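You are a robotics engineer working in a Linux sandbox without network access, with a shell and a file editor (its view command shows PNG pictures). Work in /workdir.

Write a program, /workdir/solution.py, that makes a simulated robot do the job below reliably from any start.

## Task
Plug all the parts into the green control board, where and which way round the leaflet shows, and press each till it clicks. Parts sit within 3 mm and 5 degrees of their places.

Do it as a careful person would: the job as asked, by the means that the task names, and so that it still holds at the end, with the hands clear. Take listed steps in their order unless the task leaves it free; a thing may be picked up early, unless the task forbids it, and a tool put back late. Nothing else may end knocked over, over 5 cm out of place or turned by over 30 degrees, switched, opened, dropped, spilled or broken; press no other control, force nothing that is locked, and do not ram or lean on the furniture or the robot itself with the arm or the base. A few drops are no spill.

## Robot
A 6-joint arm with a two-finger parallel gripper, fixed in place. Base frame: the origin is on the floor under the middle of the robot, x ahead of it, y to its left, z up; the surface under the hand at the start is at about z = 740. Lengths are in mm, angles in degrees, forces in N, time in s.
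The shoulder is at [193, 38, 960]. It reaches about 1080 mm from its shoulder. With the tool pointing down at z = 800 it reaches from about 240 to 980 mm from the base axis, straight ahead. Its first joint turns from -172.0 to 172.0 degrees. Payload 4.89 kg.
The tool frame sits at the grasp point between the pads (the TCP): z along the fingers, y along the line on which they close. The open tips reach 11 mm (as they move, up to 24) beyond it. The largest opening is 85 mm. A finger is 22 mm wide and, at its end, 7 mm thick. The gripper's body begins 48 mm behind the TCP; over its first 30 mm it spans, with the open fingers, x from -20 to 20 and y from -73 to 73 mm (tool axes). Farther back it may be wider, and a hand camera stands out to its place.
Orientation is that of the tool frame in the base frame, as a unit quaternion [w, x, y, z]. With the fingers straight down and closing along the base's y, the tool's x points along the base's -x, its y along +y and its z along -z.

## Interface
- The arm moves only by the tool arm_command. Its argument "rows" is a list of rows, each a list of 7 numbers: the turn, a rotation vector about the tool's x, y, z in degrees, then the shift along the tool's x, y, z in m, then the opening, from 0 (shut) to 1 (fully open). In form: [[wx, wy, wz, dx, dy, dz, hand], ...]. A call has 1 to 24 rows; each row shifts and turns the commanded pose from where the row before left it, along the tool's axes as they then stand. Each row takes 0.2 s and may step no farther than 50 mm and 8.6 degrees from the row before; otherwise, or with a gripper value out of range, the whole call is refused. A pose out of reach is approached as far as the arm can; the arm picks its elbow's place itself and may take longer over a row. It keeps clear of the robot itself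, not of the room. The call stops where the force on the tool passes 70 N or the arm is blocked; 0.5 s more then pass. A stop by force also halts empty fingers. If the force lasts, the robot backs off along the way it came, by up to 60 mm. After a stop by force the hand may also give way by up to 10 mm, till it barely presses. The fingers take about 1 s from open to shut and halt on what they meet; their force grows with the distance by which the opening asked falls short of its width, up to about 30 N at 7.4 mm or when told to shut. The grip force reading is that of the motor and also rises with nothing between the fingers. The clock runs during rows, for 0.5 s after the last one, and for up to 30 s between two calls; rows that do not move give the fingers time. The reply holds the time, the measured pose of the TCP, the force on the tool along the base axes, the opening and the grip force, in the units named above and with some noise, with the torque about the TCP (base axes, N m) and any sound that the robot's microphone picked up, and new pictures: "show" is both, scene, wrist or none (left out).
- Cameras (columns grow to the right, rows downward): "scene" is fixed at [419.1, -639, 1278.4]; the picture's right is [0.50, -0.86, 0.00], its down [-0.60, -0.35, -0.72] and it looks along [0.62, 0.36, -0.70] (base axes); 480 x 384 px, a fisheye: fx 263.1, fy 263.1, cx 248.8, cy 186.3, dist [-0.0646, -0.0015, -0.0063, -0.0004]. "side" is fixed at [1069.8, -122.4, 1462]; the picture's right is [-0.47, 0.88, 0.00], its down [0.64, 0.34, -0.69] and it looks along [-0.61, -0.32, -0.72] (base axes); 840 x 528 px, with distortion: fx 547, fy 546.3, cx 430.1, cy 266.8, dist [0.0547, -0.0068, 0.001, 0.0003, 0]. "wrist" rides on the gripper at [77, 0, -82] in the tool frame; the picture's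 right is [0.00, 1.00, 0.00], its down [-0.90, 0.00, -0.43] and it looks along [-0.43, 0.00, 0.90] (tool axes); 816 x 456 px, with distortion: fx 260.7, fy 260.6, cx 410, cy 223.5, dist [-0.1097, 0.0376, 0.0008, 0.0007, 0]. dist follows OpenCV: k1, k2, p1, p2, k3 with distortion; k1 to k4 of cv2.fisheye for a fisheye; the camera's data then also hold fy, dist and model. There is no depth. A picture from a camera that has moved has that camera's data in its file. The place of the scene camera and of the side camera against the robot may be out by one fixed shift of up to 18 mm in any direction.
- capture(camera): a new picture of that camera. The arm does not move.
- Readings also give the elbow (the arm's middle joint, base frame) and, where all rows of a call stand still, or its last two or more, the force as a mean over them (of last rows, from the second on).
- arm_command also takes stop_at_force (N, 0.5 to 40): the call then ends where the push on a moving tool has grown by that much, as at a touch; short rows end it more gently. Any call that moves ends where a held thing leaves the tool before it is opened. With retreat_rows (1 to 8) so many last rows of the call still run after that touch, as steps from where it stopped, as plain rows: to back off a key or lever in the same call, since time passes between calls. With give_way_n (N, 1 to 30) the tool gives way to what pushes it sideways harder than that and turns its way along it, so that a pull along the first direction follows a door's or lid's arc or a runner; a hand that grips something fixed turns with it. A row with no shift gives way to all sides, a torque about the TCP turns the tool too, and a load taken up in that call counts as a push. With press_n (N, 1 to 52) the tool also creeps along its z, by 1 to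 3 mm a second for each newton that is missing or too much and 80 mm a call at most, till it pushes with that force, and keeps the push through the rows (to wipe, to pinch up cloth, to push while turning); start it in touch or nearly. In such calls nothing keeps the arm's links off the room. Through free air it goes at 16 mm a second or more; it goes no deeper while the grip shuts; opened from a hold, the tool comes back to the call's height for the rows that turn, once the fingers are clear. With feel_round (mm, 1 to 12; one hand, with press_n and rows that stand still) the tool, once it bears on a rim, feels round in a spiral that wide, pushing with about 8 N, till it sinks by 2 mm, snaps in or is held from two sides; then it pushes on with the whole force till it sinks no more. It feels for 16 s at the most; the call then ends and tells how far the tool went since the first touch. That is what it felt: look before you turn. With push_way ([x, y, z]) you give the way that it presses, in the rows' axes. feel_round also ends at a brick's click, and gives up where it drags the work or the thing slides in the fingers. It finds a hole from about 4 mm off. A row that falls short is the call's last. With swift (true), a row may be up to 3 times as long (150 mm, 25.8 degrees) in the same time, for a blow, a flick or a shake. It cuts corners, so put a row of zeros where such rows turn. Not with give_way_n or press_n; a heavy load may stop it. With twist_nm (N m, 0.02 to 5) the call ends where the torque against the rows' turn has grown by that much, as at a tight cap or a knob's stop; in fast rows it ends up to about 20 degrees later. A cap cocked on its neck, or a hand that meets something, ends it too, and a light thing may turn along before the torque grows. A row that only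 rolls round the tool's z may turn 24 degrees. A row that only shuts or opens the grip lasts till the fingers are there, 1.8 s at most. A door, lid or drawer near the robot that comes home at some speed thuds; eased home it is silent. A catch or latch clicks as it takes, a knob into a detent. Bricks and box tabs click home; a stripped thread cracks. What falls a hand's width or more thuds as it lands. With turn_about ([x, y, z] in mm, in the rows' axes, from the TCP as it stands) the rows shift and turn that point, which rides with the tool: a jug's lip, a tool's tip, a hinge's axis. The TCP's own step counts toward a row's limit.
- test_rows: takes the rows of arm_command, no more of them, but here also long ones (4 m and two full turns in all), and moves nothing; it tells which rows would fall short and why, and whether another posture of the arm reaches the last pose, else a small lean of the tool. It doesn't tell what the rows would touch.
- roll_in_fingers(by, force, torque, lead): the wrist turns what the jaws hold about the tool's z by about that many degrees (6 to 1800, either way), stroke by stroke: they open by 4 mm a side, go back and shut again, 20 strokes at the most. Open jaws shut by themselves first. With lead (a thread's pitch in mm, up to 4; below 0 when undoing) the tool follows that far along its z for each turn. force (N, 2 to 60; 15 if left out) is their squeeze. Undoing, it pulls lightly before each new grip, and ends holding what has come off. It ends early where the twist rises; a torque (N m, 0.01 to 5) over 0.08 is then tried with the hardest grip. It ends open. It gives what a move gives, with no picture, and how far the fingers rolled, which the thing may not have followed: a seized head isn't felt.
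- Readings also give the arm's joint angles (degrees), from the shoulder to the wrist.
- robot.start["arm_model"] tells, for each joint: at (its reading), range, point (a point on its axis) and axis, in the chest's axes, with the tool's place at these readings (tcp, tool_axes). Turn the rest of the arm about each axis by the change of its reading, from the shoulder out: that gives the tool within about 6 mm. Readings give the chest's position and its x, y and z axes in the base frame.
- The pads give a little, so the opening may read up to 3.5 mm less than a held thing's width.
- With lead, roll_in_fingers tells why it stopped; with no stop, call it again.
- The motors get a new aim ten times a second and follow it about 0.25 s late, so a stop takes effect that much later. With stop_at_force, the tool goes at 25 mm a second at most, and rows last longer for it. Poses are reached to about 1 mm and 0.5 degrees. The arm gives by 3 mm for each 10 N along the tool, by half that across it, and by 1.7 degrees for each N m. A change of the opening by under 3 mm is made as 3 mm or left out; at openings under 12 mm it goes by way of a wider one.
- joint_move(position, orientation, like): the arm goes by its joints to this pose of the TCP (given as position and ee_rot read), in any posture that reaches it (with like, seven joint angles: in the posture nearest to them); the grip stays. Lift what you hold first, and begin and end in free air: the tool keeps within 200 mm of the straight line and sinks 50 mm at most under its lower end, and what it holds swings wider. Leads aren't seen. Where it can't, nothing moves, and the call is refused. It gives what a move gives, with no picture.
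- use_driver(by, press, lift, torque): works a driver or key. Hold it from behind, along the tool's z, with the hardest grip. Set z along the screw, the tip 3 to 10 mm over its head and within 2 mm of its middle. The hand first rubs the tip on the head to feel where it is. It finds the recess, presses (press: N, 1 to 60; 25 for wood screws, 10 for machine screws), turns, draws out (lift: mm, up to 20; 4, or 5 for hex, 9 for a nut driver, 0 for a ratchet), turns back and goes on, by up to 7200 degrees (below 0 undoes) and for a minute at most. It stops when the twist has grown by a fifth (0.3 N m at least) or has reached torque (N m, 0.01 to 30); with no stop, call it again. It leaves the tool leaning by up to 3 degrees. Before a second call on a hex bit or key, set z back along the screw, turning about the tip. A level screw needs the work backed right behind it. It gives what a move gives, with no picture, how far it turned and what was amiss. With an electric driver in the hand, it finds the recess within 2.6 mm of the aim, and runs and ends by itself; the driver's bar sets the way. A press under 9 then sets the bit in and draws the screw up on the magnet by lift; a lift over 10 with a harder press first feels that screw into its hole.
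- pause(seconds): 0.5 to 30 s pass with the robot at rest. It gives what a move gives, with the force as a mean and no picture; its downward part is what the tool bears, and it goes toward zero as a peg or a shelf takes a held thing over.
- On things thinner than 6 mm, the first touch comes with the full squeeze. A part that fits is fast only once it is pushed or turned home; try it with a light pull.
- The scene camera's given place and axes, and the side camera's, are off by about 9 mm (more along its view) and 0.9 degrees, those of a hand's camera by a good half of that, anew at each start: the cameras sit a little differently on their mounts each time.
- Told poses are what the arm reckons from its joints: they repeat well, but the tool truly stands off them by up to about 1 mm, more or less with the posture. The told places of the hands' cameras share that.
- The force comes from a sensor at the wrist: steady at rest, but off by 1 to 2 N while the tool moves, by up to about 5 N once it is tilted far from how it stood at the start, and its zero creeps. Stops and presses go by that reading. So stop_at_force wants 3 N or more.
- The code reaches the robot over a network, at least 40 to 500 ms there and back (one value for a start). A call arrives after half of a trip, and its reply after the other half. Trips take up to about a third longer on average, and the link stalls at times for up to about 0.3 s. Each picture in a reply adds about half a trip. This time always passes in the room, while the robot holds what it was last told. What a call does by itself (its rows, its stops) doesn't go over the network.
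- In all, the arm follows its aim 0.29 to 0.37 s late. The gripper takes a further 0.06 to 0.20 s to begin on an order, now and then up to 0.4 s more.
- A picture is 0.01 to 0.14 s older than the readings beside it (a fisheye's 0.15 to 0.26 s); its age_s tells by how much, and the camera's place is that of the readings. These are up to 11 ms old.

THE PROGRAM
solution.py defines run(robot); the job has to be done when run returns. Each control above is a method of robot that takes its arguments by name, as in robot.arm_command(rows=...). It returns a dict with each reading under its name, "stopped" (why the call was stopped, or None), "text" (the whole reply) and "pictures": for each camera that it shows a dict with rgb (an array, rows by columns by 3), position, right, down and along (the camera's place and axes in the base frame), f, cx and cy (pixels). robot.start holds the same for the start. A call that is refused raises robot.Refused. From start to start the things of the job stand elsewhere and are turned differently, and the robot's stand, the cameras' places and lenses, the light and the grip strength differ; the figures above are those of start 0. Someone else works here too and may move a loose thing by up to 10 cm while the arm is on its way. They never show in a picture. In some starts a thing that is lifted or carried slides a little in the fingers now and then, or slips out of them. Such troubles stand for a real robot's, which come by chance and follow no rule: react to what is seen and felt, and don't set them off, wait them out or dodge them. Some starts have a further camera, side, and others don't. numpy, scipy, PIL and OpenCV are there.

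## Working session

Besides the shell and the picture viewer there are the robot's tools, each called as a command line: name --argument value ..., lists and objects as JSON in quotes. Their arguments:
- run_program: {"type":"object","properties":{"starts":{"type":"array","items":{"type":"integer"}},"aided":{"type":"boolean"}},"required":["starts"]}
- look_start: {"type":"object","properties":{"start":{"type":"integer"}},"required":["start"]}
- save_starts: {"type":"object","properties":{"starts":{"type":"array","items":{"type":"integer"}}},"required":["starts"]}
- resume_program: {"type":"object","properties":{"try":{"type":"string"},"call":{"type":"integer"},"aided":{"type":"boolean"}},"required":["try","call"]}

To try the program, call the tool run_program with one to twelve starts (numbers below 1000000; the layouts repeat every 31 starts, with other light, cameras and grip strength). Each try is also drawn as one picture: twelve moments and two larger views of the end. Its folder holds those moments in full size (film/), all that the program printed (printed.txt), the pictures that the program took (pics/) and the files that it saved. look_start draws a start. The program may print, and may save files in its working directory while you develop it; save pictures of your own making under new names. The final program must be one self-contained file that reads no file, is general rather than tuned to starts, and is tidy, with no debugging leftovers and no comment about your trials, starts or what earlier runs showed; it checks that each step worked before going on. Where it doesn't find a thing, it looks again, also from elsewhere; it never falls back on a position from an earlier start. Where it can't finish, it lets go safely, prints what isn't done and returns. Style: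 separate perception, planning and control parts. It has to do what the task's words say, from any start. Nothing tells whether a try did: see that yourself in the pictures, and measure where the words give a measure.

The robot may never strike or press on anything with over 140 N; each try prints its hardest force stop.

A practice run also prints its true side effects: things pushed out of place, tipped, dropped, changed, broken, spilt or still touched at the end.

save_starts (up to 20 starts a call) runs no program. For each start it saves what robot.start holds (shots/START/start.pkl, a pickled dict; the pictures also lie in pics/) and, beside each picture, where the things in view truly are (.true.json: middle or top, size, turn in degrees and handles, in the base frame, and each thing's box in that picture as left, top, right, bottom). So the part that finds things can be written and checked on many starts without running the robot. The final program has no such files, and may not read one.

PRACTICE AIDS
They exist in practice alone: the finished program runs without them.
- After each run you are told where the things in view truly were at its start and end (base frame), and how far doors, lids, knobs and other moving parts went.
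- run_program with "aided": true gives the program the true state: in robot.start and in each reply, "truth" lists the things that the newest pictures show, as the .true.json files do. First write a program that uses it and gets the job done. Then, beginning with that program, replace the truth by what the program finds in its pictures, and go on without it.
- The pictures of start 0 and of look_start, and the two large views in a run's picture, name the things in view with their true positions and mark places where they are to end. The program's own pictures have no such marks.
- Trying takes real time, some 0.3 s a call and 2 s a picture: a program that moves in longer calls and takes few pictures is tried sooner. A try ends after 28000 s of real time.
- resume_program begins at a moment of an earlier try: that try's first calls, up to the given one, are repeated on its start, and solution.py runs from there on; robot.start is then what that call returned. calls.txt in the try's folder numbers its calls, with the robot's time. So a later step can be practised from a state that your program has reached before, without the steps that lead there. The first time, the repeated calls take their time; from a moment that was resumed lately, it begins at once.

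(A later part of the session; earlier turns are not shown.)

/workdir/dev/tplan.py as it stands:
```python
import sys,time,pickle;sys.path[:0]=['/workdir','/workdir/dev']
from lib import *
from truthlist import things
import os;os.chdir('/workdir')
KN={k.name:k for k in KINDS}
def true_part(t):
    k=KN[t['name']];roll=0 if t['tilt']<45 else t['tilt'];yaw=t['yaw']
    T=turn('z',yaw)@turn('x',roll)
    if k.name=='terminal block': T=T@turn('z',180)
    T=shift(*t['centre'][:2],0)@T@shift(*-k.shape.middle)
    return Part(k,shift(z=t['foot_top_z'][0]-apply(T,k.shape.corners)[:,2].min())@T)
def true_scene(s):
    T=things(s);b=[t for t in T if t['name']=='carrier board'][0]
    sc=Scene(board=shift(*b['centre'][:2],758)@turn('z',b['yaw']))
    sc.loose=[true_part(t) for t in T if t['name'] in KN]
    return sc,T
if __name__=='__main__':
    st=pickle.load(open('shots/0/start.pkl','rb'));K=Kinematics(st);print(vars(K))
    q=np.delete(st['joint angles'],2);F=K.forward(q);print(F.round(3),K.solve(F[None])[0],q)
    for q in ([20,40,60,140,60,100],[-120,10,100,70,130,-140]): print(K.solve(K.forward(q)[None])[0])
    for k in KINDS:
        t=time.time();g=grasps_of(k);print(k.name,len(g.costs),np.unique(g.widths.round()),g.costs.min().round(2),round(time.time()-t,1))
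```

```bash
cd /workdir; sed -n 1,400p src/e_control.py
```

```text
# ======================================================================================
# Control: the arm, looking round, and the job itself
# ======================================================================================

MAX_ROWS = 24
TOUCH_FORCE = 4.0                    # ends a careful move
GUIDE_FORCE = 10.0                   # lets a part find its way into a socket
PRESS_FORCES = (20.0, 30.0, 42.0)    # tried in turn until the part clicks
HANDLINGS = 8                        # of one part, before it is given up
NEIGHBOURHOOD = 70.0                 # of a part, in which others can be in the fingers' way


class Trouble(Exception):
    """A step didn't work out. The message tells what was seen or felt."""


@dataclass
class Hold:
    """The part in the hand."""

    kind: Kind
    grasp: Grasps
    imprint: Imprint = None          # None once it isn't known how the part sits in the fingers

    @property
    def in_tool(self):
        return inverse(self.grasp.tools[0])

    @in_tool.setter
    def in_tool(self, at):
        self.grasp.tools[0] = inverse(at)

    @property
    def width(self):
        return self.grasp.widths[0]


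class Arm:
    """Turns poses into the robot's rows, and keeps track of the hand and of what it holds."""

    def __init__(self, robot, scene):
        self.robot, self.scene, self.reading = robot, scene, robot.start
        self.kinematics = Kinematics(robot.start)
        self.offset = np.zeros(3)        # of the place that the pictures tell from the one read
        self.alignments = 0
        self.aim = self.tool             # where the rows so far have sent the hand
        self.command = FULL_OPENING
        self.hold = None
        self.clicks = 0

    @property
    def tool(self):
        w, x, y, z = self.reading["ee_rot"]
        return pose(Rotation.from_quat((x, y, z, w)).as_matrix(), self.reading["position"] + self.offset)

    @property
    def opening(self):
        return float(np.clip(self.reading["grip_width"], 0, FULL_OPENING))

    def follow(self, tools, **options):
        """Send the hand through the poses, one row each. False if it was stopped on the way."""
        steps = [untwist(inverse(last) @ tool) for last, tool in zip([self.aim, *tools], tools)]
        rows = [[*step[:3].tolist(), *(step[3:] / 1000).tolist(), self.command / FULL_OPENING]
                for step in steps]
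        for first in range(0, len(rows), MAX_ROWS):
            try:
                self.reading = self.robot.arm_command(rows=rows[first:first + MAX_ROWS], **options)
            except self.robot.Refused as refusal:
                raise Trouble(f"a move was refused: {refusal}") from refusal
            self.clicks += any(sound in str(self.reading.get("heard")) for sound in ("snap", "click"))
            stopped = self.reading["stopped"]
            self.aim = self.tool if stopped or "press_n" in options else tools[:first + MAX_ROWS][-1]
            if self.hold is not None and (self.opening < 2 or "left the tool" in str(stopped)):
                self.hold = None
                raise Trouble("the part has slipped out of the fingers")
            if stopped:
                return False
        return True

    @staticmethod
    def line(start, goal, step):
        distance, angle = gap(start, goal)
        count = max(1, int(np.ceil(max(distance / step, angle / 7))))
        return [blend(start, goal, (index + 1) / count) for index in range(count)]

    def move(self, goal, step=15.0):
        """Go straight to a pose in free air."""
        if not self.follow(self.line(self.aim, goal, step)):
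            raise Trouble(f"the arm was stopped: {self.reading['stopped']}")

    def creep(self, goal, step=4.0):
        """Go straight toward a pose until the hand touches something. How far it stayed short."""
        arrived = self.follow(self.line(self.aim, goal, step), stop_at_force=TOUCH_FORCE)
        return 0.0 if arrived else gap(self.aim, goal)[0]

    def correct(self, tolerance):
        """Make up for the distance by which the hand has missed its aim."""
        goal = self.aim
        for _ in range(3):
            if max(gap(self.tool, goal)) < tolerance:
                return
            self.aim = blend(goal, self.tool, 0.7 if max(gap(self.tool, goal)) < 1 else 1.0)
            self.move(goal)
        if max(gap(self.tool, goal)) > 3:
            raise Trouble("the arm falls short of its aim")

    def navigator(self):
        load = np.zeros((0, 3))
        if self.hold is not None:
            load = apply(self.hold.in_tool, self.hold.kind.shape.corners)
        return Navigator(self.kinematics, self.scene, max(self.opening, self.command), load)

    def travel(self, goal):
        """Go to a pose in free air, over and round the obstacles."""
        route = self.navigator().route(self.aim, goal)
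        if route is None:
            raise Trouble("there is no free way for the arm")
        step = 40.0 if self.hold is None else 28.0
        tools = self.line(self.aim, route[0], 15) + [route[0]] if gap(self.aim, route[0])[0] > 1 else []
        for tool, following in zip(route, route[1:]):
            distance, angle = gap(tools[-1] if tools else self.aim, following)
            if distance > step or angle > 8:
                tools.append(tool)
        tools += [route[-1]] * 2 + self.line(route[-1], goal, 15)
        if not self.follow(tools):
            raise Trouble(f"the arm was stopped: {self.reading['stopped']}")
        self.correct(1.5)

    def set_opening(self, opening):
        self.command = float(np.clip(opening, 0, FULL_OPENING))
        self.follow([self.aim] * 2)

    def touch_down(self, depth):
        """Lower the fingertips until they touch. Their height then, or None if nothing was there."""
        if self.follow(self.line(self.aim, shift(z=-depth) @ self.aim, 0.6), stop_at_force=TOUCH_FORCE):
            return None
        return lowest_tip(self.tool, self.opening)

    def press(self, force, feel=0.0):
        """Push straight down with this force, first feeling round for a hole if asked to."""
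        options = {"feel_round": feel} if feel else {}
        way = (self.aim[:3, :3].T @ -UP).tolist()
        self.follow([self.aim] * (2 if feel else 6), press_n=force, push_way=way, **options)

    def press_home(self):
        """Push ever harder until it clicks, then ease off. Whether it did click."""
        before = self.clicks
        for force in PRESS_FORCES:
            if self.clicks == before:
                self.press(force)
        self.press(1.0)
        return self.clicks > before

    def resists_pull(self):
        """Whether the held part stays put under a light pull."""
        start = self.aim
        self.move(shift(z=3) @ start, 1)
        risen = (self.tool - start)[2, 3]
        self.move(start, 1)
        return risen < 1

    def picture(self):
        """A picture of the wrist camera, taken at rest."""
        self.follow([self.aim], show="wrist")
        return self.reading["pictures"]["wrist"]

    def align(self, told):
        """Bring the readings into line with the tool's place as the newest picture tells it."""
        self.alignments += 1
        change = (told - self.tool)[:3, 3] / self.alignments
        self.offset, self.aim = self.offset + change, shift(*change) @ self.aim


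class Scout:
    """Takes the wrist camera round, and keeps the scene up to date with what it shows."""

    def __init__(self, arm, scene):
        self.arm, self.scene, self.camera = arm, scene, Camera()

    def view(self):
        view = self.camera.view(self.arm.picture(), self.arm.opening, self.scene)
        self.arm.align(view.tool)
        return view

    def things_in(self, view):
        """The things of the scene, with the part in the hand."""
        hold = self.arm.hold
        return self.scene.things() + ([(hold.kind.shape, view.tool @ hold.in_tool)] if hold else [])

    def look_at(self, target, distance, earlier=()):
        if self.arm.hold is None:
            self.arm.command = FULL_OPENING
        tool = self.arm.navigator().viewpoint(target, distance, self.arm.aim, earlier)
        if tool is None:
            raise Trouble(f"the camera can't be brought to see {np.round(target)}")
        self.arm.travel(tool)
        return self.view()

    # ---- the workplace ----

    def survey(self):
        """Find the board, the leaflet, the holder and the parts, and calibrate the camera."""
        scene = self.scene
        views = self.find_workplace()
        for distance in (180, 180, 180, 180, 150, 150, 150):
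            views.append(self.look_at(scene.board[:3, 3], distance, views[2:]))
            scene.board, agreeing = register_board(views[2:], scene.board, 14, scene.things(), True)
        if agreeing < 20:
            raise Trouble("the board's print can't be read")
        note("calibrated", agreeing, untwist(self.camera.correction), scene.board[:3, 3])
        scene.leaflet = find_leaflet(views, scene)[1]
        scene.edges = find_bench_edges(views, scene)
        self.place_holder(views)
        self.search([kind for kind in KINDS for _ in kind.seats], scene.bench[:3, 3], views)
        scene.clutter, scene.bench_points = find_clutter(views, scene), find_bench_points(scene)

    def find_workplace(self):
        """Find the board and its leaflet from high above. Returns the last two views."""
        scene, base = self.scene, self.arm.kinematics.base
        pictures = self.arm.robot.start["pictures"]
        fixed = [Camera().view(picture, None) for name, picture in pictures.items() if name != "wrist"]
        sighted = sorted((found for view in fixed for found in find_boards([view], base, 1000)[:2]),
                         key=lambda found: -found[0])
        ring = [turn("z", bearing) @ shift(700, 0, BENCH_HEIGHT + BOARD_HEIGHT)
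                for bearing in (0, -30, -60, 30, 60, -90, 90)]
        for scene.board in [at for score, at in sighted if score > 0.5] + ring:
            views = []
            for _ in range(4):
                try:
                    views.append(self.look_at(scene.board[:3, 3], 400, views))
                except Trouble:
                    break
                score, board = find_boards(views, scene.board[:3, 3], 260)[0]
                if score < 0.55:
                    break
                scene.board = board
                fit, leaflet = find_leaflet(views, scene)
                if len(views) > 1 and fit > 0.42:
                    scene.leaflet = leaflet
                    return views[-2:]
        raise Trouble("the board and its leaflet weren't found")

    def check_board(self, view):
        """Update the board's pose from a close view. Whether the view shows it where it was."""
        scene = self.scene
        board, agreeing = register_board([view], scene.board, 4, self.things_in(view))
        note("board", untwist(inverse(scene.board) @ board)[2:], agreeing)
        if agreeing:
            scene.board = board
        return agreeing > 0

    def refind_board(self):
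        """Look for the board from above, near where it was."""
        scene, views = self.scene, []
        for distance in (200, 260, 330, 330):
            views.append(self.look_at(scene.board[:3, 3], distance, views))
            for board in (scene.board, find_boards(views, scene.board[:3, 3], 130)[0][1]):
                board[2, 3] = scene.board[2, 3]
                board, agreeing = register_board(views, board, 12, [])
                note("refind", untwist(inverse(scene.board) @ board)[2:], agreeing)
                if agreeing >= 3:
                    scene.board = board
                    return
        raise Trouble("the board isn't where it was")

    def inspect(self):
        """Look over the board, and strike off the parts that aren't seen in their sockets."""
        scene, views = self.scene, []
        self.refind_board()
        for _ in range(3):
            views.append(self.look_at(scene.board[:3, 3], 180, views))
        for kind, seat in list(scene.seated):
            others = replace(scene, seated=[entry for entry in scene.seated if entry != (kind, seat)])
            verdict = judge(kind.shape, scene.board @ shift(*seat), views, others.things())
            note("inspect", kind.name, verdict)
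            if verdict.evidence < 0 and verdict.outline < 0.3:
                scene.seated = others.seated

    def place_holder(self, views):
        score, holder = find_holder(views, self.scene)
        self.scene.holder = None
        if score > 0.25:
            close = best_views(views, holder[:3, 3], 4)
            self.scene.holder = refine(HOLDER, holder, close, (0.1, 0.1, 5, 8, 8, 0.3), self.scene.things())

    def check_holder(self, view):
        """Whether the holder is where it was, as far as the view tells; else it is looked for."""
        scene = self.scene
        if scene.holder is None:
            return False
        support, _, count = outline_support(HOLDER, scene.holder, view, self.things_in(view))
        if count < 180 or support > 0.42 or view.resolution(scene.holder[:3, 3]) < 1:
            return True
        views = []
        for distance in (330, 260, 260):
            views.append(self.look_at(scene.holder[:3, 3], distance, views))
        note("holder", support, count, scene.holder[:3, 3])
        self.place_holder(views)
        note("holder now", None if scene.holder is None else scene.holder[:3, 3])
        return False

    # ---- loose parts ----

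    def search(self, wanted, near, views):
        """Look round, adding to the views, until the scene holds the wanted kinds of parts."""
        scene = self.scene
        grid = apply(scene.leaflet, list(product(range(-360, 361, 120), range(-480, 1, 110), [0])))
        grid = sorted(grid[scene.is_open(grid)], key=lambda point: norm(point - near))
        spots, visited = [], []
        for view in views:
            spots += self.take_stock(view, views, wanted)
        for _ in range(30):
            missing = Counter(wanted) - Counter(part.kind for part in scene.loose)
            spots = [(strength, point) for strength, point in spots if not self.explained(point)
                     and all(norm(point - other) > 25 for other in visited)]
            strength, target = max(spots, key=lambda spot: spot[0] - norm(spot[1] - near) / 2500,
                                   default=(0, None))
            grid = [point for point in grid if all(norm(point - other) > 25 for other in visited)
                    and not any(v.resolution(point) > 0.8 and v.shows(point, 60) > 0.7 for v in views)]
            if not missing:
                return
            if strength < 0.42 and grid:
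                target = grid[0]
            if target is None:
                return
            visited.append(target)
            try:
                views.append(self.look_at(target, 190, best_views(views, target, 2)))
            except Trouble:
                continue
            spots += self.take_stock(views[-1], views, wanted)

    def explained(self, point):
        return any(norm(part.middle - point) < part.kind.shape.radius for part in self.scene.loose)

    def take_stock(self, view, views, wanted, around=None):
        """Add the parts that a view newly shows to the scene. Returns the other spots in it."""
        scene, doubtful = self.scene, []
        for strength, point in find_spots(view, scene):
            if self.explained(point) or around is not None and norm(point - around) > NEIGHBOURHOOD:
                continue
            part = None
            if view.resolution(point) > 0.85 and view in best_views(views, point, 2):
                part = identify(point, views, scene.unfitted, scene)
                missing = list(Counter(wanted) - Counter(other.kind for other in scene.loose))
                if 0 < len(missing) < 3 and (part is None or not part.verdict.convincing):
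                    part = identify(point, views, missing, scene, any_tilt=True)
            if part is not None and part.verdict.convincing:
                note("found", part.kind.name, part.middle, part.verdict)
                self.admit(part)
            else:
                doubtful.append((strength, point))
        return doubtful

    def admit(self, part):
        """Add a part to the scene. Of two that would take up the same room, the likelier stays."""
        scene = self.scene
        rivals = [other for other in scene.loose if overlap(part, other) > 0.12]
        scene.loose = [other for other in scene.loose if other not in rivals]
        rivals = [polish(fit_part(other.kind, other.pose, part.views, scene, scene.things()), scene, scene.things())
                  for other in [part, *rivals]] if rivals else [part]
        scene.loose.append(max(rivals, key=lambda other: other.verdict.score))

    def find(self, kind):
        """The loose parts of a kind, one after the other, each just seen where it lies."""
        scene, near, views = self.scene, self.arm.tool[:3, 3], []
        wanted = [kind] * len(scene.free_seats(kind))
        for attempt in range(4):
            if sum(part.kind is kind for part in scene.loose) < len(wanted):
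                near = np.r_[near[:2], scene.bench[2, 3]]
                views = [*views, self.look_at(near, 230, views)]
                if not self.check_board(views[-1]):
                    self.refind_board()
                self.search(wanted, near, views)
            seen = False
            known = [part for part in scene.loose if part.kind is kind]
            for part in sorted(known, key=lambda part: -part.verdict.quality if part.verdict else -1):
                if part not in scene.loose:
                    continue
                near, views = part.middle, []
                found = self.study(part, views)
                if found is not None and found.kind is kind:
                    seen = True
                    yield found
            if seen:
                return
            if attempt == 1:
                for part in list(scene.loose):
                    if part in scene.loose:
                        self.study(part, [])

    def study(self, part, views):
        """Look at a part afresh from several sides, and replace it by what lies there, if any."""
        scene = self.scene
        views.append(self.look_at(part.middle, 145))
        self.check_holder(views[-1])
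        scene.loose = [other for other in scene.loose if other is part or norm(other.middle - part.middle)
                       > 0.75 * (other.kind.shape.radius + part.kind.shape.radius)]
```

```bash
cd /workdir; sed -n 400,740p src/e_control.py; cat dev/spy.py dev/m_all.py dev/pr.sh dev/tr.sh mk.sh build.sh
```

```text
                       > 0.75 * (other.kind.shape.radius + part.kind.shape.radius)]
        things = scene.things(part)
        for kinds, any_tilt in (([part.kind], False), ([part.kind], True), (scene.unfitted, False)):
            views.append(self.look_at(part.middle, 145, views))
            found = [fit_part(part.kind, part.pose, views[-3:], scene, things),
                     identify(part.middle, views, kinds, scene, part, any_tilt or not
                              lies_flat(part.kind, part.pose, scene) and len(kinds) == 1)]
            best = polish(max(filter(None, found), key=lambda other: other.verdict.score), scene, things)
            note("study", best.kind.name, best.verdict, "up", best.pose[2, :3], "moved", gap(best.pose, part.pose)[0])
            if best.verdict.quality > 0.3 or best.verdict.evidence < 50:
                break
        scene.loose.remove(part)
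        if best.verdict.convincing:
            scene.loose.append(best)
            self.review(best, views)
        return best if best in scene.loose else None

    def review(self, part, views):
        """Bring a part's neighbours up to date with the views of it."""
        scene = self.scene
        for other in [other for other in scene.loose if 0 < norm(other.middle - part.middle) < NEIGHBOURHOOD]:
            showing = best_views(views, other.middle, 2)
            if showing and judge(other.kind.shape, other.pose, showing, scene.things(other)).evidence < 50:
                note("gone", other.kind.name, other.middle)
                scene.loose.remove(other)
        for view in views[-2:]:
            self.take_stock(view, views, [], part.middle)

    def confirm(self, part):
        """See, from just over it, that a part still lies there, and exactly where."""
        view, things = self.view(), self.scene.things(part)
        views = [view] if lies_flat(part.kind, part.pose, self.scene) else [view, *part.views]
        at = settle(part.kind, part.pose, views, self.scene, things, (3, 2, 1.5))
        verdict = judge(part.kind.shape, at, [view], things)
        note("confirm", untwist(inverse(part.pose) @ at), verdict)
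        if verdict.outline < 0.25 or max(gap(at, part.pose)) > 5:
            raise Trouble("the part isn't where it was seen")
        part.pose = at

    def check_hold(self, view):
        """Update the held part's pose in the hand. How far it has slid since the last check."""
        hold = self.arm.hold
        at, agreement = hold.imprint.locate(view)
        corners = hold.kind.shape.corners
        slid = norm(apply(at, corners) - apply(hold.in_tool, corners), axis=1).max()
        note("in hand", untwist(at @ inverse(hold.in_tool))[1], apply(at, hold.kind.shape.middle) - apply(hold.in_tool, hold.kind.shape.middle), agreement, "down", view.tool[2, :3] * -1)
        if agreement < 0.25:
            hold.imprint = None
            raise Trouble("the part has turned in the fingers")
        if slid > 0.7:
            hold.in_tool = at
        return slid


class Fitter:
    """Carries out the job, part by part."""

    def __init__(self, robot):
        self.scene = Scene()
        self.arm = Arm(robot, self.scene)
        self.scout = Scout(self.arm, self.scene)

    def planner(self, kind, without=None):
        return Planner(self.arm.kinematics, self.scene, kind, without)

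    def do_job(self):
        """Fit all the parts in the leaflet's order, and check them."""
        for attempt in range(3):
            try:
                self.scout.survey()
                break
            except Trouble as trouble:
                print(f"While looking round: {trouble}")
        else:
            return
        for _ in range(2):
            for kind in KINDS:
                while self.scene.free_seats(kind) and self.arm.hold is None and self.fit(kind):
                    pass
            try:
                self.scout.inspect()
            except Trouble as trouble:
                print(f"While checking the board: {trouble}")
            if not self.scene.unfitted:
                break

    def fit(self, kind):
        """Bring one more part of this kind into a socket. Whether that worked."""
        before = len(self.scene.seated)
        for _ in range(HANDLINGS):
            try:
                self.handle(kind)
            except Trouble as trouble:
                print(f"{kind.name}: {trouble}")
                self.free_hand()
            if len(self.scene.seated) > before:
                self.scene.tried.clear()
                return True
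        return False

    def handle(self, kind):
        """Pick a part up once, and take it to its socket or to a place for a better grasp."""
        part = None
        for part in self.scout.find(kind):
            seat = self.scene.seat_under(part)
            if seat is not None:
                return self.press_with_fingertips(part, seat)
            planner = self.planner(kind, part)
            plan = planner.plan_pick(part, planner.sockets())
            if plan is not None:
                return self.carry(part, *plan)
        if part is None:
            raise Trouble("it wasn't found")
        self.make_room(part)

    def make_room(self, part):
        """For a part that can't be grasped: move a part that is in the way, or else push it free."""
        scene = self.scene
        alone = Planner(self.arm.kinematics, replace(scene, loose=[]), part.kind)
        places = np.array([part.middle, *[socket.pose[:3, 3] for socket in alone.sockets()]])
        distances = {other: norm(places - other.middle, axis=1).min() for other in scene.loose}
        if alone.plan_pick(part, alone.sockets()) is not None:
            for other in sorted(distances, key=distances.get):
                if other is not part and other in scene.loose and distances[other] < 130:
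                    other = self.scout.study(other, [])
                    planner = other and self.planner(other.kind, other)
                    plan = other and planner.plan_pick(other, planner.rests_at(planner.free_spots(avoid=part.middle)))
                    if plan:
                        return self.carry(other, *plan)
        self.nudge(part)

    def nudge(self, part):
        """Push a part into the open with the shut fingertips."""
        arm = self.arm
        stroke = self.planner(part.kind, part).plan_nudge(part)
        if stroke is None:
            raise Trouble("there is no way to grasp it")
        start, end = stroke
        note("nudge", part.middle, start[:3, 3], end[:3, 3], lowest_tip(start, 0))
        arm.command = 0.0
        arm.travel(hover_over(start))
        self.scout.confirm(part)
        if arm.creep(start) < 1.5:
            pushed = max(NUDGE - arm.creep(end, 3), 0)
            part.pose = shift(*pushed * unit((end - start)[:3, 3])) @ part.pose
            arm.move(blend(arm.aim, start, 0.1), 3)
        arm.move(hover_over(arm.aim), 6)

    def carry(self, part, grasp, tool, station):
        note("plan", part.kind.name, station.role, grasp.widths, grasp.costs, grasp.press_costs, "lean", angle_between(tool[:3, 2], -UP),
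             "then", angle_between((station.pose @ grasp.tools[0])[:3, 2], -UP), "tips", lowest_tip(tool, grasp.widths[0]) - self.scene.bench[2, 3])
        self.pick(part, grasp, tool)
        if station.role == "socket":
            self.plug_in(station)
        else:
            self.set_down(station)

    # ---- taking a part ----

    def pick(self, part, grasp, tool):
        arm, scene, width = self.arm, self.scene, grasp.widths[0]
        from_part = inverse(part.pose) @ tool
        arm.command = open_width(width, "source")
        arm.travel(hover_over(tool))
        self.scout.confirm(part)
        tool = part.pose @ from_part
        scene.tried.append(tool)
        arm.move(hover_over(tool, 24))
        arm.correct(0.5)
        if arm.creep(hover_over(tool, 2)) > 1:
            raise Trouble("the fingers met something on the way down")
        room = lowest_tip(tool, width) - scene.bench[2, 3]
        bench = arm.touch_down(4 + room) if room < 2.5 else None
        note("touch", room, None if bench is None else bench - scene.bench[2, 3])
        if bench is not None:
            if bench - scene.bench[2, 3] > 2.5:
                raise Trouble("the fingers stand on something beside the part")
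            tool = shift(z=bench - scene.bench[2, 3]) @ tool
        arm.move(tool)
        arm.correct(0.5)
        arm.set_opening(0)
        note("grip", arm.opening, width, arm.reading["force"], untwist(inverse(tool) @ arm.tool))
        if abs(arm.opening - width) > 2.5:
            raise Trouble(f"the fingers closed to {arm.opening:.1f} mm, not {width:.1f}")
        scene.loose.remove(part)
        hold = arm.hold = Hold(part.kind, grasp)
        hold.in_tool = twist(untwist(inverse(arm.tool) @ tool) * (0, 1, 0, 1, 0, 1)) @ hold.in_tool
        hold.imprint = Imprint(part.kind.shape, hold.in_tool, self.scout.view())
        arm.move(hover_over(tool), 6)

    # ---- setting it somewhere ----

    def arrive(self, station):
        """Bring the held part over a station. Returns its pose there, and the view from above."""
        arm, hold, scene = self.arm, self.arm.hold, self.scene
        on_board = inverse(scene.board) @ station.pose
        for attempt in range(3):
            arm.travel(hover_over(station.pose @ inverse(hold.in_tool)))
            view = self.scout.view()
            slid = self.scout.check_hold(view) if hold.imprint else 0.0
            if station.role == "socket":
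                before = scene.board
                if not self.scout.check_board(view) and attempt == 0:
                    self.scout.refind_board()
                station = replace(station, pose=scene.board @ on_board)
                slid = max(slid, *gap(before, scene.board))
            elif station.role == "pocket":
                before = scene.holder
                if not self.scout.check_holder(view):
                    raise Trouble("the holder has been moved")
                scene.holder = refine(HOLDER, before, [view], (0.1, 0.1, 1, 2, 2, 0.3), self.scout.things_in(view))
                note("holder", untwist(inverse(before) @ scene.holder))
                station = replace(station, pose=scene.holder @ inverse(before) @ station.pose)
            wanted = hover_over(station.pose @ inverse(hold.in_tool))
            if slid > 2.5:
                station = self.planner(hold.kind).plan_put(hold.grasp, [station])
                if station is None:
                    raise Trouble("the part can't be set there as it is now held")
                on_board = inverse(scene.board) @ station.pose
                wanted = hover_over(station.pose @ inverse(hold.in_tool))
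            if max(gap(arm.aim, wanted)) < 15:
                return station.pose @ inverse(hold.in_tool)
        raise Trouble("the part or its place keeps moving")

    def enter(self, tool, entry):
        """Lower the held part into a socket or pocket. Whether it has got past the rim."""
        arm = self.arm
        arm.move(shift(z=entry + 16) @ tool, 8)
        if arm.creep(shift(z=entry + 2.5) @ tool) > 1:
            return False
        arm.correct(0.25)
        arm.creep(shift(z=-3) @ tool, 1.5)
        inside = max(3.0, min((arm.tool - tool)[2, 3] - 2, entry - 2.5))
        for feel in (0.0, 3.0):
            if (arm.tool - tool)[2, 3] > inside:
                note("enter", (arm.tool - tool)[:3, 3] @ self.scene.board[:3, :3])
                arm.press(GUIDE_FORCE, feel)
        return (arm.tool - tool)[2, 3] < inside + 0.5

    def plug_in(self, station):
        arm, hold = self.arm, self.arm.hold
        on_board = inverse(self.scene.board) @ station.pose
        for attempt in range(3):
            held = hold.in_tool
            tool = self.arrive(replace(station, pose=self.scene.board @ on_board))
            if attempt and max(gap(held, hold.in_tool)) > 0.5:
                raise Trouble("the part gives way in the fingers")
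            clicks = arm.clicks
            if self.enter(tool, hold.kind.entry) and arm.clicks == clicks:
                arm.press_home()
            note("pressed", hold.kind.name, arm.clicks > clicks, "part in seat frame", untwist(inverse(self.scene.board @ shift(*station.seat)) @ arm.tool @ hold.in_tool @ inverse(pose(on_board[:3, :3]))))
            if arm.clicks > clicks or (arm.tool - tool)[2, 3] < 0.5 and arm.resists_pull():
                self.scene.seated.append((hold.kind, station.seat))
                return self.let_go("socket")
            arm.move(hover_over(arm.aim), 5)
        raise Trouble("the part doesn't go into its socket")

    def set_down(self, station):
        arm, hold = self.arm, self.arm.hold
        tool = self.arrive(station)
        if station.role == "pocket":
            if not self.enter(tool, POCKET_ENTRY):
                raise Trouble("the part doesn't go into the holder")
        else:
            arm.move(hover_over(tool, 28))
            short = arm.creep(hover_over(tool, 3)) or arm.creep(hover_over(tool, -4), 0.8) - 7
            note("set down", station.role, short + 3)
            if short > 3 and hold.imprint:
                self.scene.clutter = np.vstack([self.scene.clutter, station.pose[:3, 3] + 20 * UP])
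                raise Trouble("something is in the way where the part was to be set down")
        self.scene.loose.append(Part(hold.kind, arm.tool @ hold.in_tool))
        self.let_go(station.role)

    def let_go(self, role):
        arm = self.arm
        width, arm.hold = arm.hold.width, None
        arm.set_opening(open_width(width, role))
        arm.move(hover_over(arm.aim, 14), 3)
        arm.move(hover_over(arm.aim, HOVER - 14))

    def press_with_fingertips(self, part, seat):
        """Press home a part that already stands in its socket."""
        arm, scene = self.arm, self.scene
        tool = self.planner(part.kind, part).plan_press(part.pose)
        if tool is None:
            raise Trouble("the fingertips can't reach the part's top")
        arm.command = 0.0
        arm.travel(hover_over(tool))
        self.scout.confirm(part)
        arm.creep(shift(z=-8) @ tool, 2.5)
        clicked = arm.press_home()
        proud = lowest_tip(arm.tool, 0) - scene.board[2, 3] - seat[2] - part.kind.shape.high[2]
        note("fingertips", clicked, proud)
        arm.move(hover_over(tool), 8)
        if not clicked and proud > 0.7:
            raise Trouble("the part doesn't click")
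        scene.loose.remove(part)
        scene.seated.append((part.kind, seat))

    def free_hand(self):
        """After some trouble: rise clear, and set down what the hand holds."""
        arm = self.arm
        for _ in range(4):
            try:
                if arm.hold is None and arm.command == 0 and arm.opening > 2:
                    arm.set_opening(open_width(arm.opening, "source"))
                arm.move(hover_over(arm.aim, max(0, self.scene.bench[2, 3] + 70 - arm.aim[2, 3])), 5)
                if arm.hold is not None:
                    station = self.planner(arm.hold.kind).plan_put_away(arm.hold.grasp)
                    if station is None:
                        raise Trouble("there is nowhere to set the part down")
                    self.set_down(station)
                return
            except Trouble as trouble:
                print(f"While freeing the hand: {trouble}")

    def withdraw(self):
        """Leave the hand empty and open, well over the bench."""
        arm = self.arm
        try:
            if arm.hold is not None:
                arm.creep(shift(z=self.scene.bench[2, 3] - arm.aim[2, 3]) @ arm.aim)
                self.let_go("bench")
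            self.scout.look_at(self.scene.board[:3, 3], 300)
        except Trouble as trouble:
            print(f"While withdrawing: {trouble}")


def run(robot):
    fitter = Fitter(robot)
    fitter.do_job()
    fitter.withdraw()
    missing = [kind.name for kind in KINDS for _ in fitter.scene.free_seats(kind)]
    print(f"Not plugged in: {', '.join(missing)}." if missing else "All the parts are plugged in.")


# ---------------- development only ----------------
import pickle, time, sys, traceback
np.set_printoptions(precision=2, suppress=True, linewidth=200)
LOG = []
T0 = time.process_time()
class Spy:
    def __init__(s, robot): s._r = robot; s.start = robot.start; s.Refused = robot.Refused; s.n = 0; s.truth = robot.start.get('truth')
    def arm_command(s, **k):
        r = s._r.arm_command(**k); s.n += 1
        if r.get('pictures'): s.truth = r.get('truth')
        opts = {a: b for a, b in k.items() if a not in ('rows', 'push_way')}
        if (r['stopped'] and 'as was asked' not in r['stopped']) or r.get('heard') or k.get('press_n', 0) > 1:
            print(f"   #{s.n} t{r['time_s']} {opts} heard={r.get('heard')} went={r.get('the tool went since the first touch')} F={r['force']} w={r['grip_width']} :: {str(r['stopped'])[:100]}")
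        return r
_view = Scout.view
def view(self):
    pic = {}
    orig = self.arm.picture
    def picture():
        pic['p'] = orig(); return pic['p']
    self.arm.picture = picture
    try: v = _view(self)
    finally: del self.arm.picture
    sc = self.scene; v.n = self.arm.robot.n
    LOG.append(dict(n=v.n, who=[f.name for f in traceback.extract_stack()[-5:-1]], pic={k: x for k, x in pic['p'].items() if k != 'rgb'}, opening=self.arm.opening,
                    correction=self.camera.correction.copy(), gain=self.camera.gain.copy(), board=sc.board, leaflet=sc.leaflet, holder=sc.holder,
                    loose=[(p.kind.name, p.pose) for p in sc.loose], seated=[(k.name, s) for k, s in sc.seated], extra=(sc.edges, sc.clutter, sc.bench_points),
                    hold=None if self.arm.hold is None else (self.arm.hold.kind.name, self.arm.hold.in_tool), truth=self.arm.robot.truth,
                    offset=self.arm.offset.copy(), miss=untwist(inverse(self.arm.aim) @ self.arm.tool), time=self.arm.reading['time_s']))
    if self.arm.hold is not None and self.arm.robot.truth:
        h = self.arm.hold; mid = apply(v.tool @ h.in_tool, h.kind.shape.middle)
        c = [t for t in self.arm.robot.truth if t['name'] == h.kind.name and 'centre' in t]
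        if c:
            t = min(c, key=lambda t: norm(t['centre'] - mid)); T = v.tool @ h.in_tool
            print(f'  v{len(LOG) - 1} TRUE-held d(tool)', (t['centre'] - mid) @ v.tool[:3, :3], 'tilt', t.get('tilt'), f'vs {angle_between(T[:3, 2], UP):.1f} yaw', t.get('yaw'), f'vs {heading(T[:3, 0]):.1f}')
    return v
Scout.view = view
def dump(scene=None):
    import resource; print('mem MB', resource.getrusage(resource.RUSAGE_SELF).ru_maxrss // 1024)
    pickle.dump(LOG, open('views.pkl', 'wb'))
    print('cpu', round(time.process_time() - T0))
def note(*a):
    def f(x):
        if isinstance(x, Verdict): return f'[ev {x.evidence:.0f} c {x.colour:.2f} o {x.outline:.2f} q {x.quality:.2f} f {x.faint:.2f}]'
        if isinstance(x, float): return f'{x:.2f}'
        return str(x)
    print(f'  v{len(LOG) - 1}', *map(f, a))
_fit = Fitter.fit
def fit(self, kind):
    print('==', kind.name, 'call', self.arm.robot.n, 't', self.arm.reading['time_s'], 'loose', len(self.scene.loose), 'cpu', round(time.process_time() - T0))
    if not _fit(self, kind): raise SystemExit
    return True
Fitter.fit = fit
_run = run
def run(robot):
    try: _run(Spy(robot))
    except SystemExit: print('GAVE UP')
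    finally:
        print(' ' * 3000)
        dump(); print('DONE', len(LOG[-1]['seated']))
#!/bin/sh
# compact log
sed -e 's/; the commanded pose is now.*//' -e "s/{'press_n': /P/; s/'feel_round': /f/; s/stopped in row [0-9]*: //; s/it sank and bears again, or is held from two sides/sank/" $1 | grep -v "^\.\?\s*$" | cut -c1-170
#!/bin/sh
# troubles only
for r in runs/$1*; do echo "#### $r"; /workdir/dev/pr.sh $r/printed.txt | grep -B${2:-0} "^[a-zA-Z][a-z ]*: \|False\|nudge\|pocket\|P30\|P42\|thud\|holder now\|gone\|fingertips\|Trace\|Error\|in hand -\?[1-9]\|Not plugged" | cut -c1-160; done
#!/bin/sh
cd /workdir; ./build.sh; cat dev/lib.py dev/spy.py dev/$1.py > solution.py; python3 -c "import ast;ast.parse(open('solution.py').read())"
#!/bin/sh
cd /workdir; cat src/0_head.py src/[a-z]_*.py > ${1:-dev/lib.py}
```

```bash
cd /workdir; ls runs | tail -30; for r in runs/015*; do echo "## $r"; grep -B1 -A0 "in hand" $r/printed.txt | grep -v "^--" | paste - - | awk '{print}' | grep -v "in hand -\?0.00 \[ *-\?0\. *-\?0\. *-\?0\. *\]" | cut -c1-230 | head -30; done
```

```text
005_start0
006_start0
007_start0
008_start0
009_start0
010_start1
010_start2
011_start0
012_start0
012_start3
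012_start5
012_start8
013_start0
013_start3
013_start5
013_start8
014_start0
014_start1
014_start3
014_start5
015_start0
015_start10
015_start3
015_start5
016_start33
016_start35
016_start37
016_start38
016_start58
016_start59
## runs/015_start0
## runs/015_start10
  v71 TRUE-held d(tool) [-1.55  0.41 -1.34] tilt 8 vs 0.3 yaw 73.0 vs 73.5	  v71 in hand 0.00 [-1.18  0.   -0.92] 0.65020835 down [ 0.57 -0.    0.82]
  v72 TRUE-held d(tool) [-1.54  0.67 -1.98] tilt 15 vs 0.2 yaw 73.0 vs 72.7	  v72 in hand 0.00 [-1.18  0.   -0.92] 0.5436194 down [0.58 0.   0.82]
  v73 TRUE-held d(tool) [-2.76  0.49 -0.83] tilt 60 vs 90.0 yaw 29.0 vs 29.9	  v73 in hand 0.00 [-2.6   0.    0.89] 0.6541632 down [-0.82  0.    0.58]
## runs/015_start3
  v27 TRUE-held d(tool) [ 0.35 -0.47  1.46] tilt 0 vs 0.1 yaw -90.0 vs -89.8	  v27 in hand 0.00 [0.67 0.   0.52] 0.8303469 down [-0.01 -0.    1.  ]
## runs/015_start5
  v91 TRUE-held d(tool) [-0.5   0.79  0.12] tilt 3 vs 0.1 yaw -178.0 vs -179.2	  v91 in hand 0.00 [0.91 0.   0.78] 0.86324656 down [0.42 0.   0.91]
```

```bash
cd /workdir; cat dev/dbg.py; for r in runs/016*; do echo "## $r"; grep "in hand" $r/printed.txt | grep -v "in hand -\?0.00 \[ *-\?0\. *-\?0\. *-\?0\. *\]" | cut -c1-130 | head -30; done
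```

```text
import sys,time,pickle,os,json;sys.path[:0]=['/workdir','/workdir/dev'];os.chdir('/workdir')
from lib import *
from tplan import true_part,true_scene,KN,things as truth_things
np.set_printoptions(precision=2,suppress=True,linewidth=160)
def crop(view,P,half,n):
    P=np.array(P,float);al=unit(P-view.origin);r=view.pose[:3,0];r=unit(r-al*(r@al));d=np.cross(al,r)
    g=(np.arange(n)+.5-n/2)*2*half/n;u,v=np.meshgrid(g,g)
    im,seen=view.sample(P+u[...,None]*r+v[...,None]*d);im[~seen]*=(1,.6,.6)
    im=((im.clip(0,255)/255.)**.75*255).astype(np.uint8)
    def to(Q):
        e=Q-view.origin;e=e/(e@al)[:,None]*norm(P-view.origin)
        return np.c_[e@r,e@d]*n/2/half+n/2-.5
    return im,to
def overlay(view,shape,T,half=None,n=236,things=(),text=''):
    im,to=crop(view,apply(T,shape.middle),half or shape.radius*1.25,n)
    tr=trace_outline(shape,T,view,1.5,things);P,w=tr.points,tr.weights
    for q,ww in zip(to(apply(T,P)),w): cv2.circle(im,(int(q[0]*16),int(q[1]*16)),15,(int(255*(1-ww)),int(255*ww),int(255*ww)),-1,cv2.LINE_AA,4)
    for i,t in enumerate(text.split('\n')): cv2.putText(im,t,(3,12+13*i),0,.4,(255,255,0),1,cv2.LINE_AA)
    return im
def sheet(ims,cols=8,name='pics/m.png'):
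    ims=list(ims)+[ims[0]*0]*(-len(ims)%cols)
    cv2.imwrite(name,np.vstack([np.hstack(ims[i:i+cols]) for i in range(0,len(ims),cols)])[...,::-1])
import glob
def load(run):
    d=glob.glob(f'runs/{run}*')[0];L=pickle.load(open(d+'/views.pkl','rb'));files=sorted(glob.glob(d+'/pics/*_wrist.png'));files=files[len(files)-len(L):]
    cam=Camera();cam.correction=L[-1]['correction']
    for e,f in zip(L,files):
        e['pic']['rgb']=cv2.imread(f)[...,::-1].copy();cam.gain=e['gain'];e['view']=cam.view(e['pic'],e['opening']);e['view'].n=e['n']
    return L
def scene_of(e):
    edges,clutter,bench_points=e.get('extra',([],None,None))
    return Scene(edges=edges,clutter=clutter,bench_points=bench_points,board=e['board'],leaflet=e['leaflet'],holder=e['holder'],loose=[Part(KN[n],T) for n,T in e['loose']],seated=[(KN[n],s) for n,s in e['seated']])
## runs/016_start33
## runs/016_start35
  v67 in hand 0.00 [1.17 0.   0.94] 0.8085903 down [ 0.42 -0.    0.91]
  v68 in hand 0.00 [-3.11  0.   -2.51] 0.3961055 down [0.42 0.01 0.91]
  v69 in hand 8.00 [0.23 0.   0.19] 0.50745106 down [-0.9   0.    0.43]
## runs/016_start37
  v53 in hand 0.00 [11.96  0.    8.81] 0.35781837 down [-0.77  0.    0.64]
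  v54 in hand 0.00 [-11.96  -0.    -8.81] 0.608207 down [ 0.64 -0.    0.77]
## runs/016_start38
  v85 in hand 0.00 [0.36 0.   0.27] 0.79476106 down [ 0.7  -0.    0.71]
  v87 in hand 0.00 [0.28 0.   0.21] 0.81610554 down [ 0.7  -0.    0.71]
## runs/016_start58
  v80 in hand 0.00 [1.88 0.   1.41] 0.82216096 down [-0.91  0.    0.42]
  v89 in hand 0.00 [2.17 0.   1.85] 0.43542662 down [-0.77  0.    0.64]
  v90 in hand 0.00 [-3.58  0.   -3.05] 0.33606917 down [0. 0. 1.]
## runs/016_start59
  v35 in hand 0.00 [1.04 0.   0.78] 0.60707414 down [-0.01  0.    1.  ]
  v45 in hand 0.00 [0.41 0.   0.29] 0.7134688 down [-0.7   0.    0.71]
  v50 in hand 0.00 [-0.4   0.   -0.29] 0.7532249 down [-0.91  0.    0.42]
  v60 in hand 0.00 [0.81 0.   0.59] 0.7634221 down [ 0.64 -0.01  0.77]
  v87 in hand 0.00 [0.28 0.   0.2 ] 0.41756934 down [0.18 0.   0.98]
```

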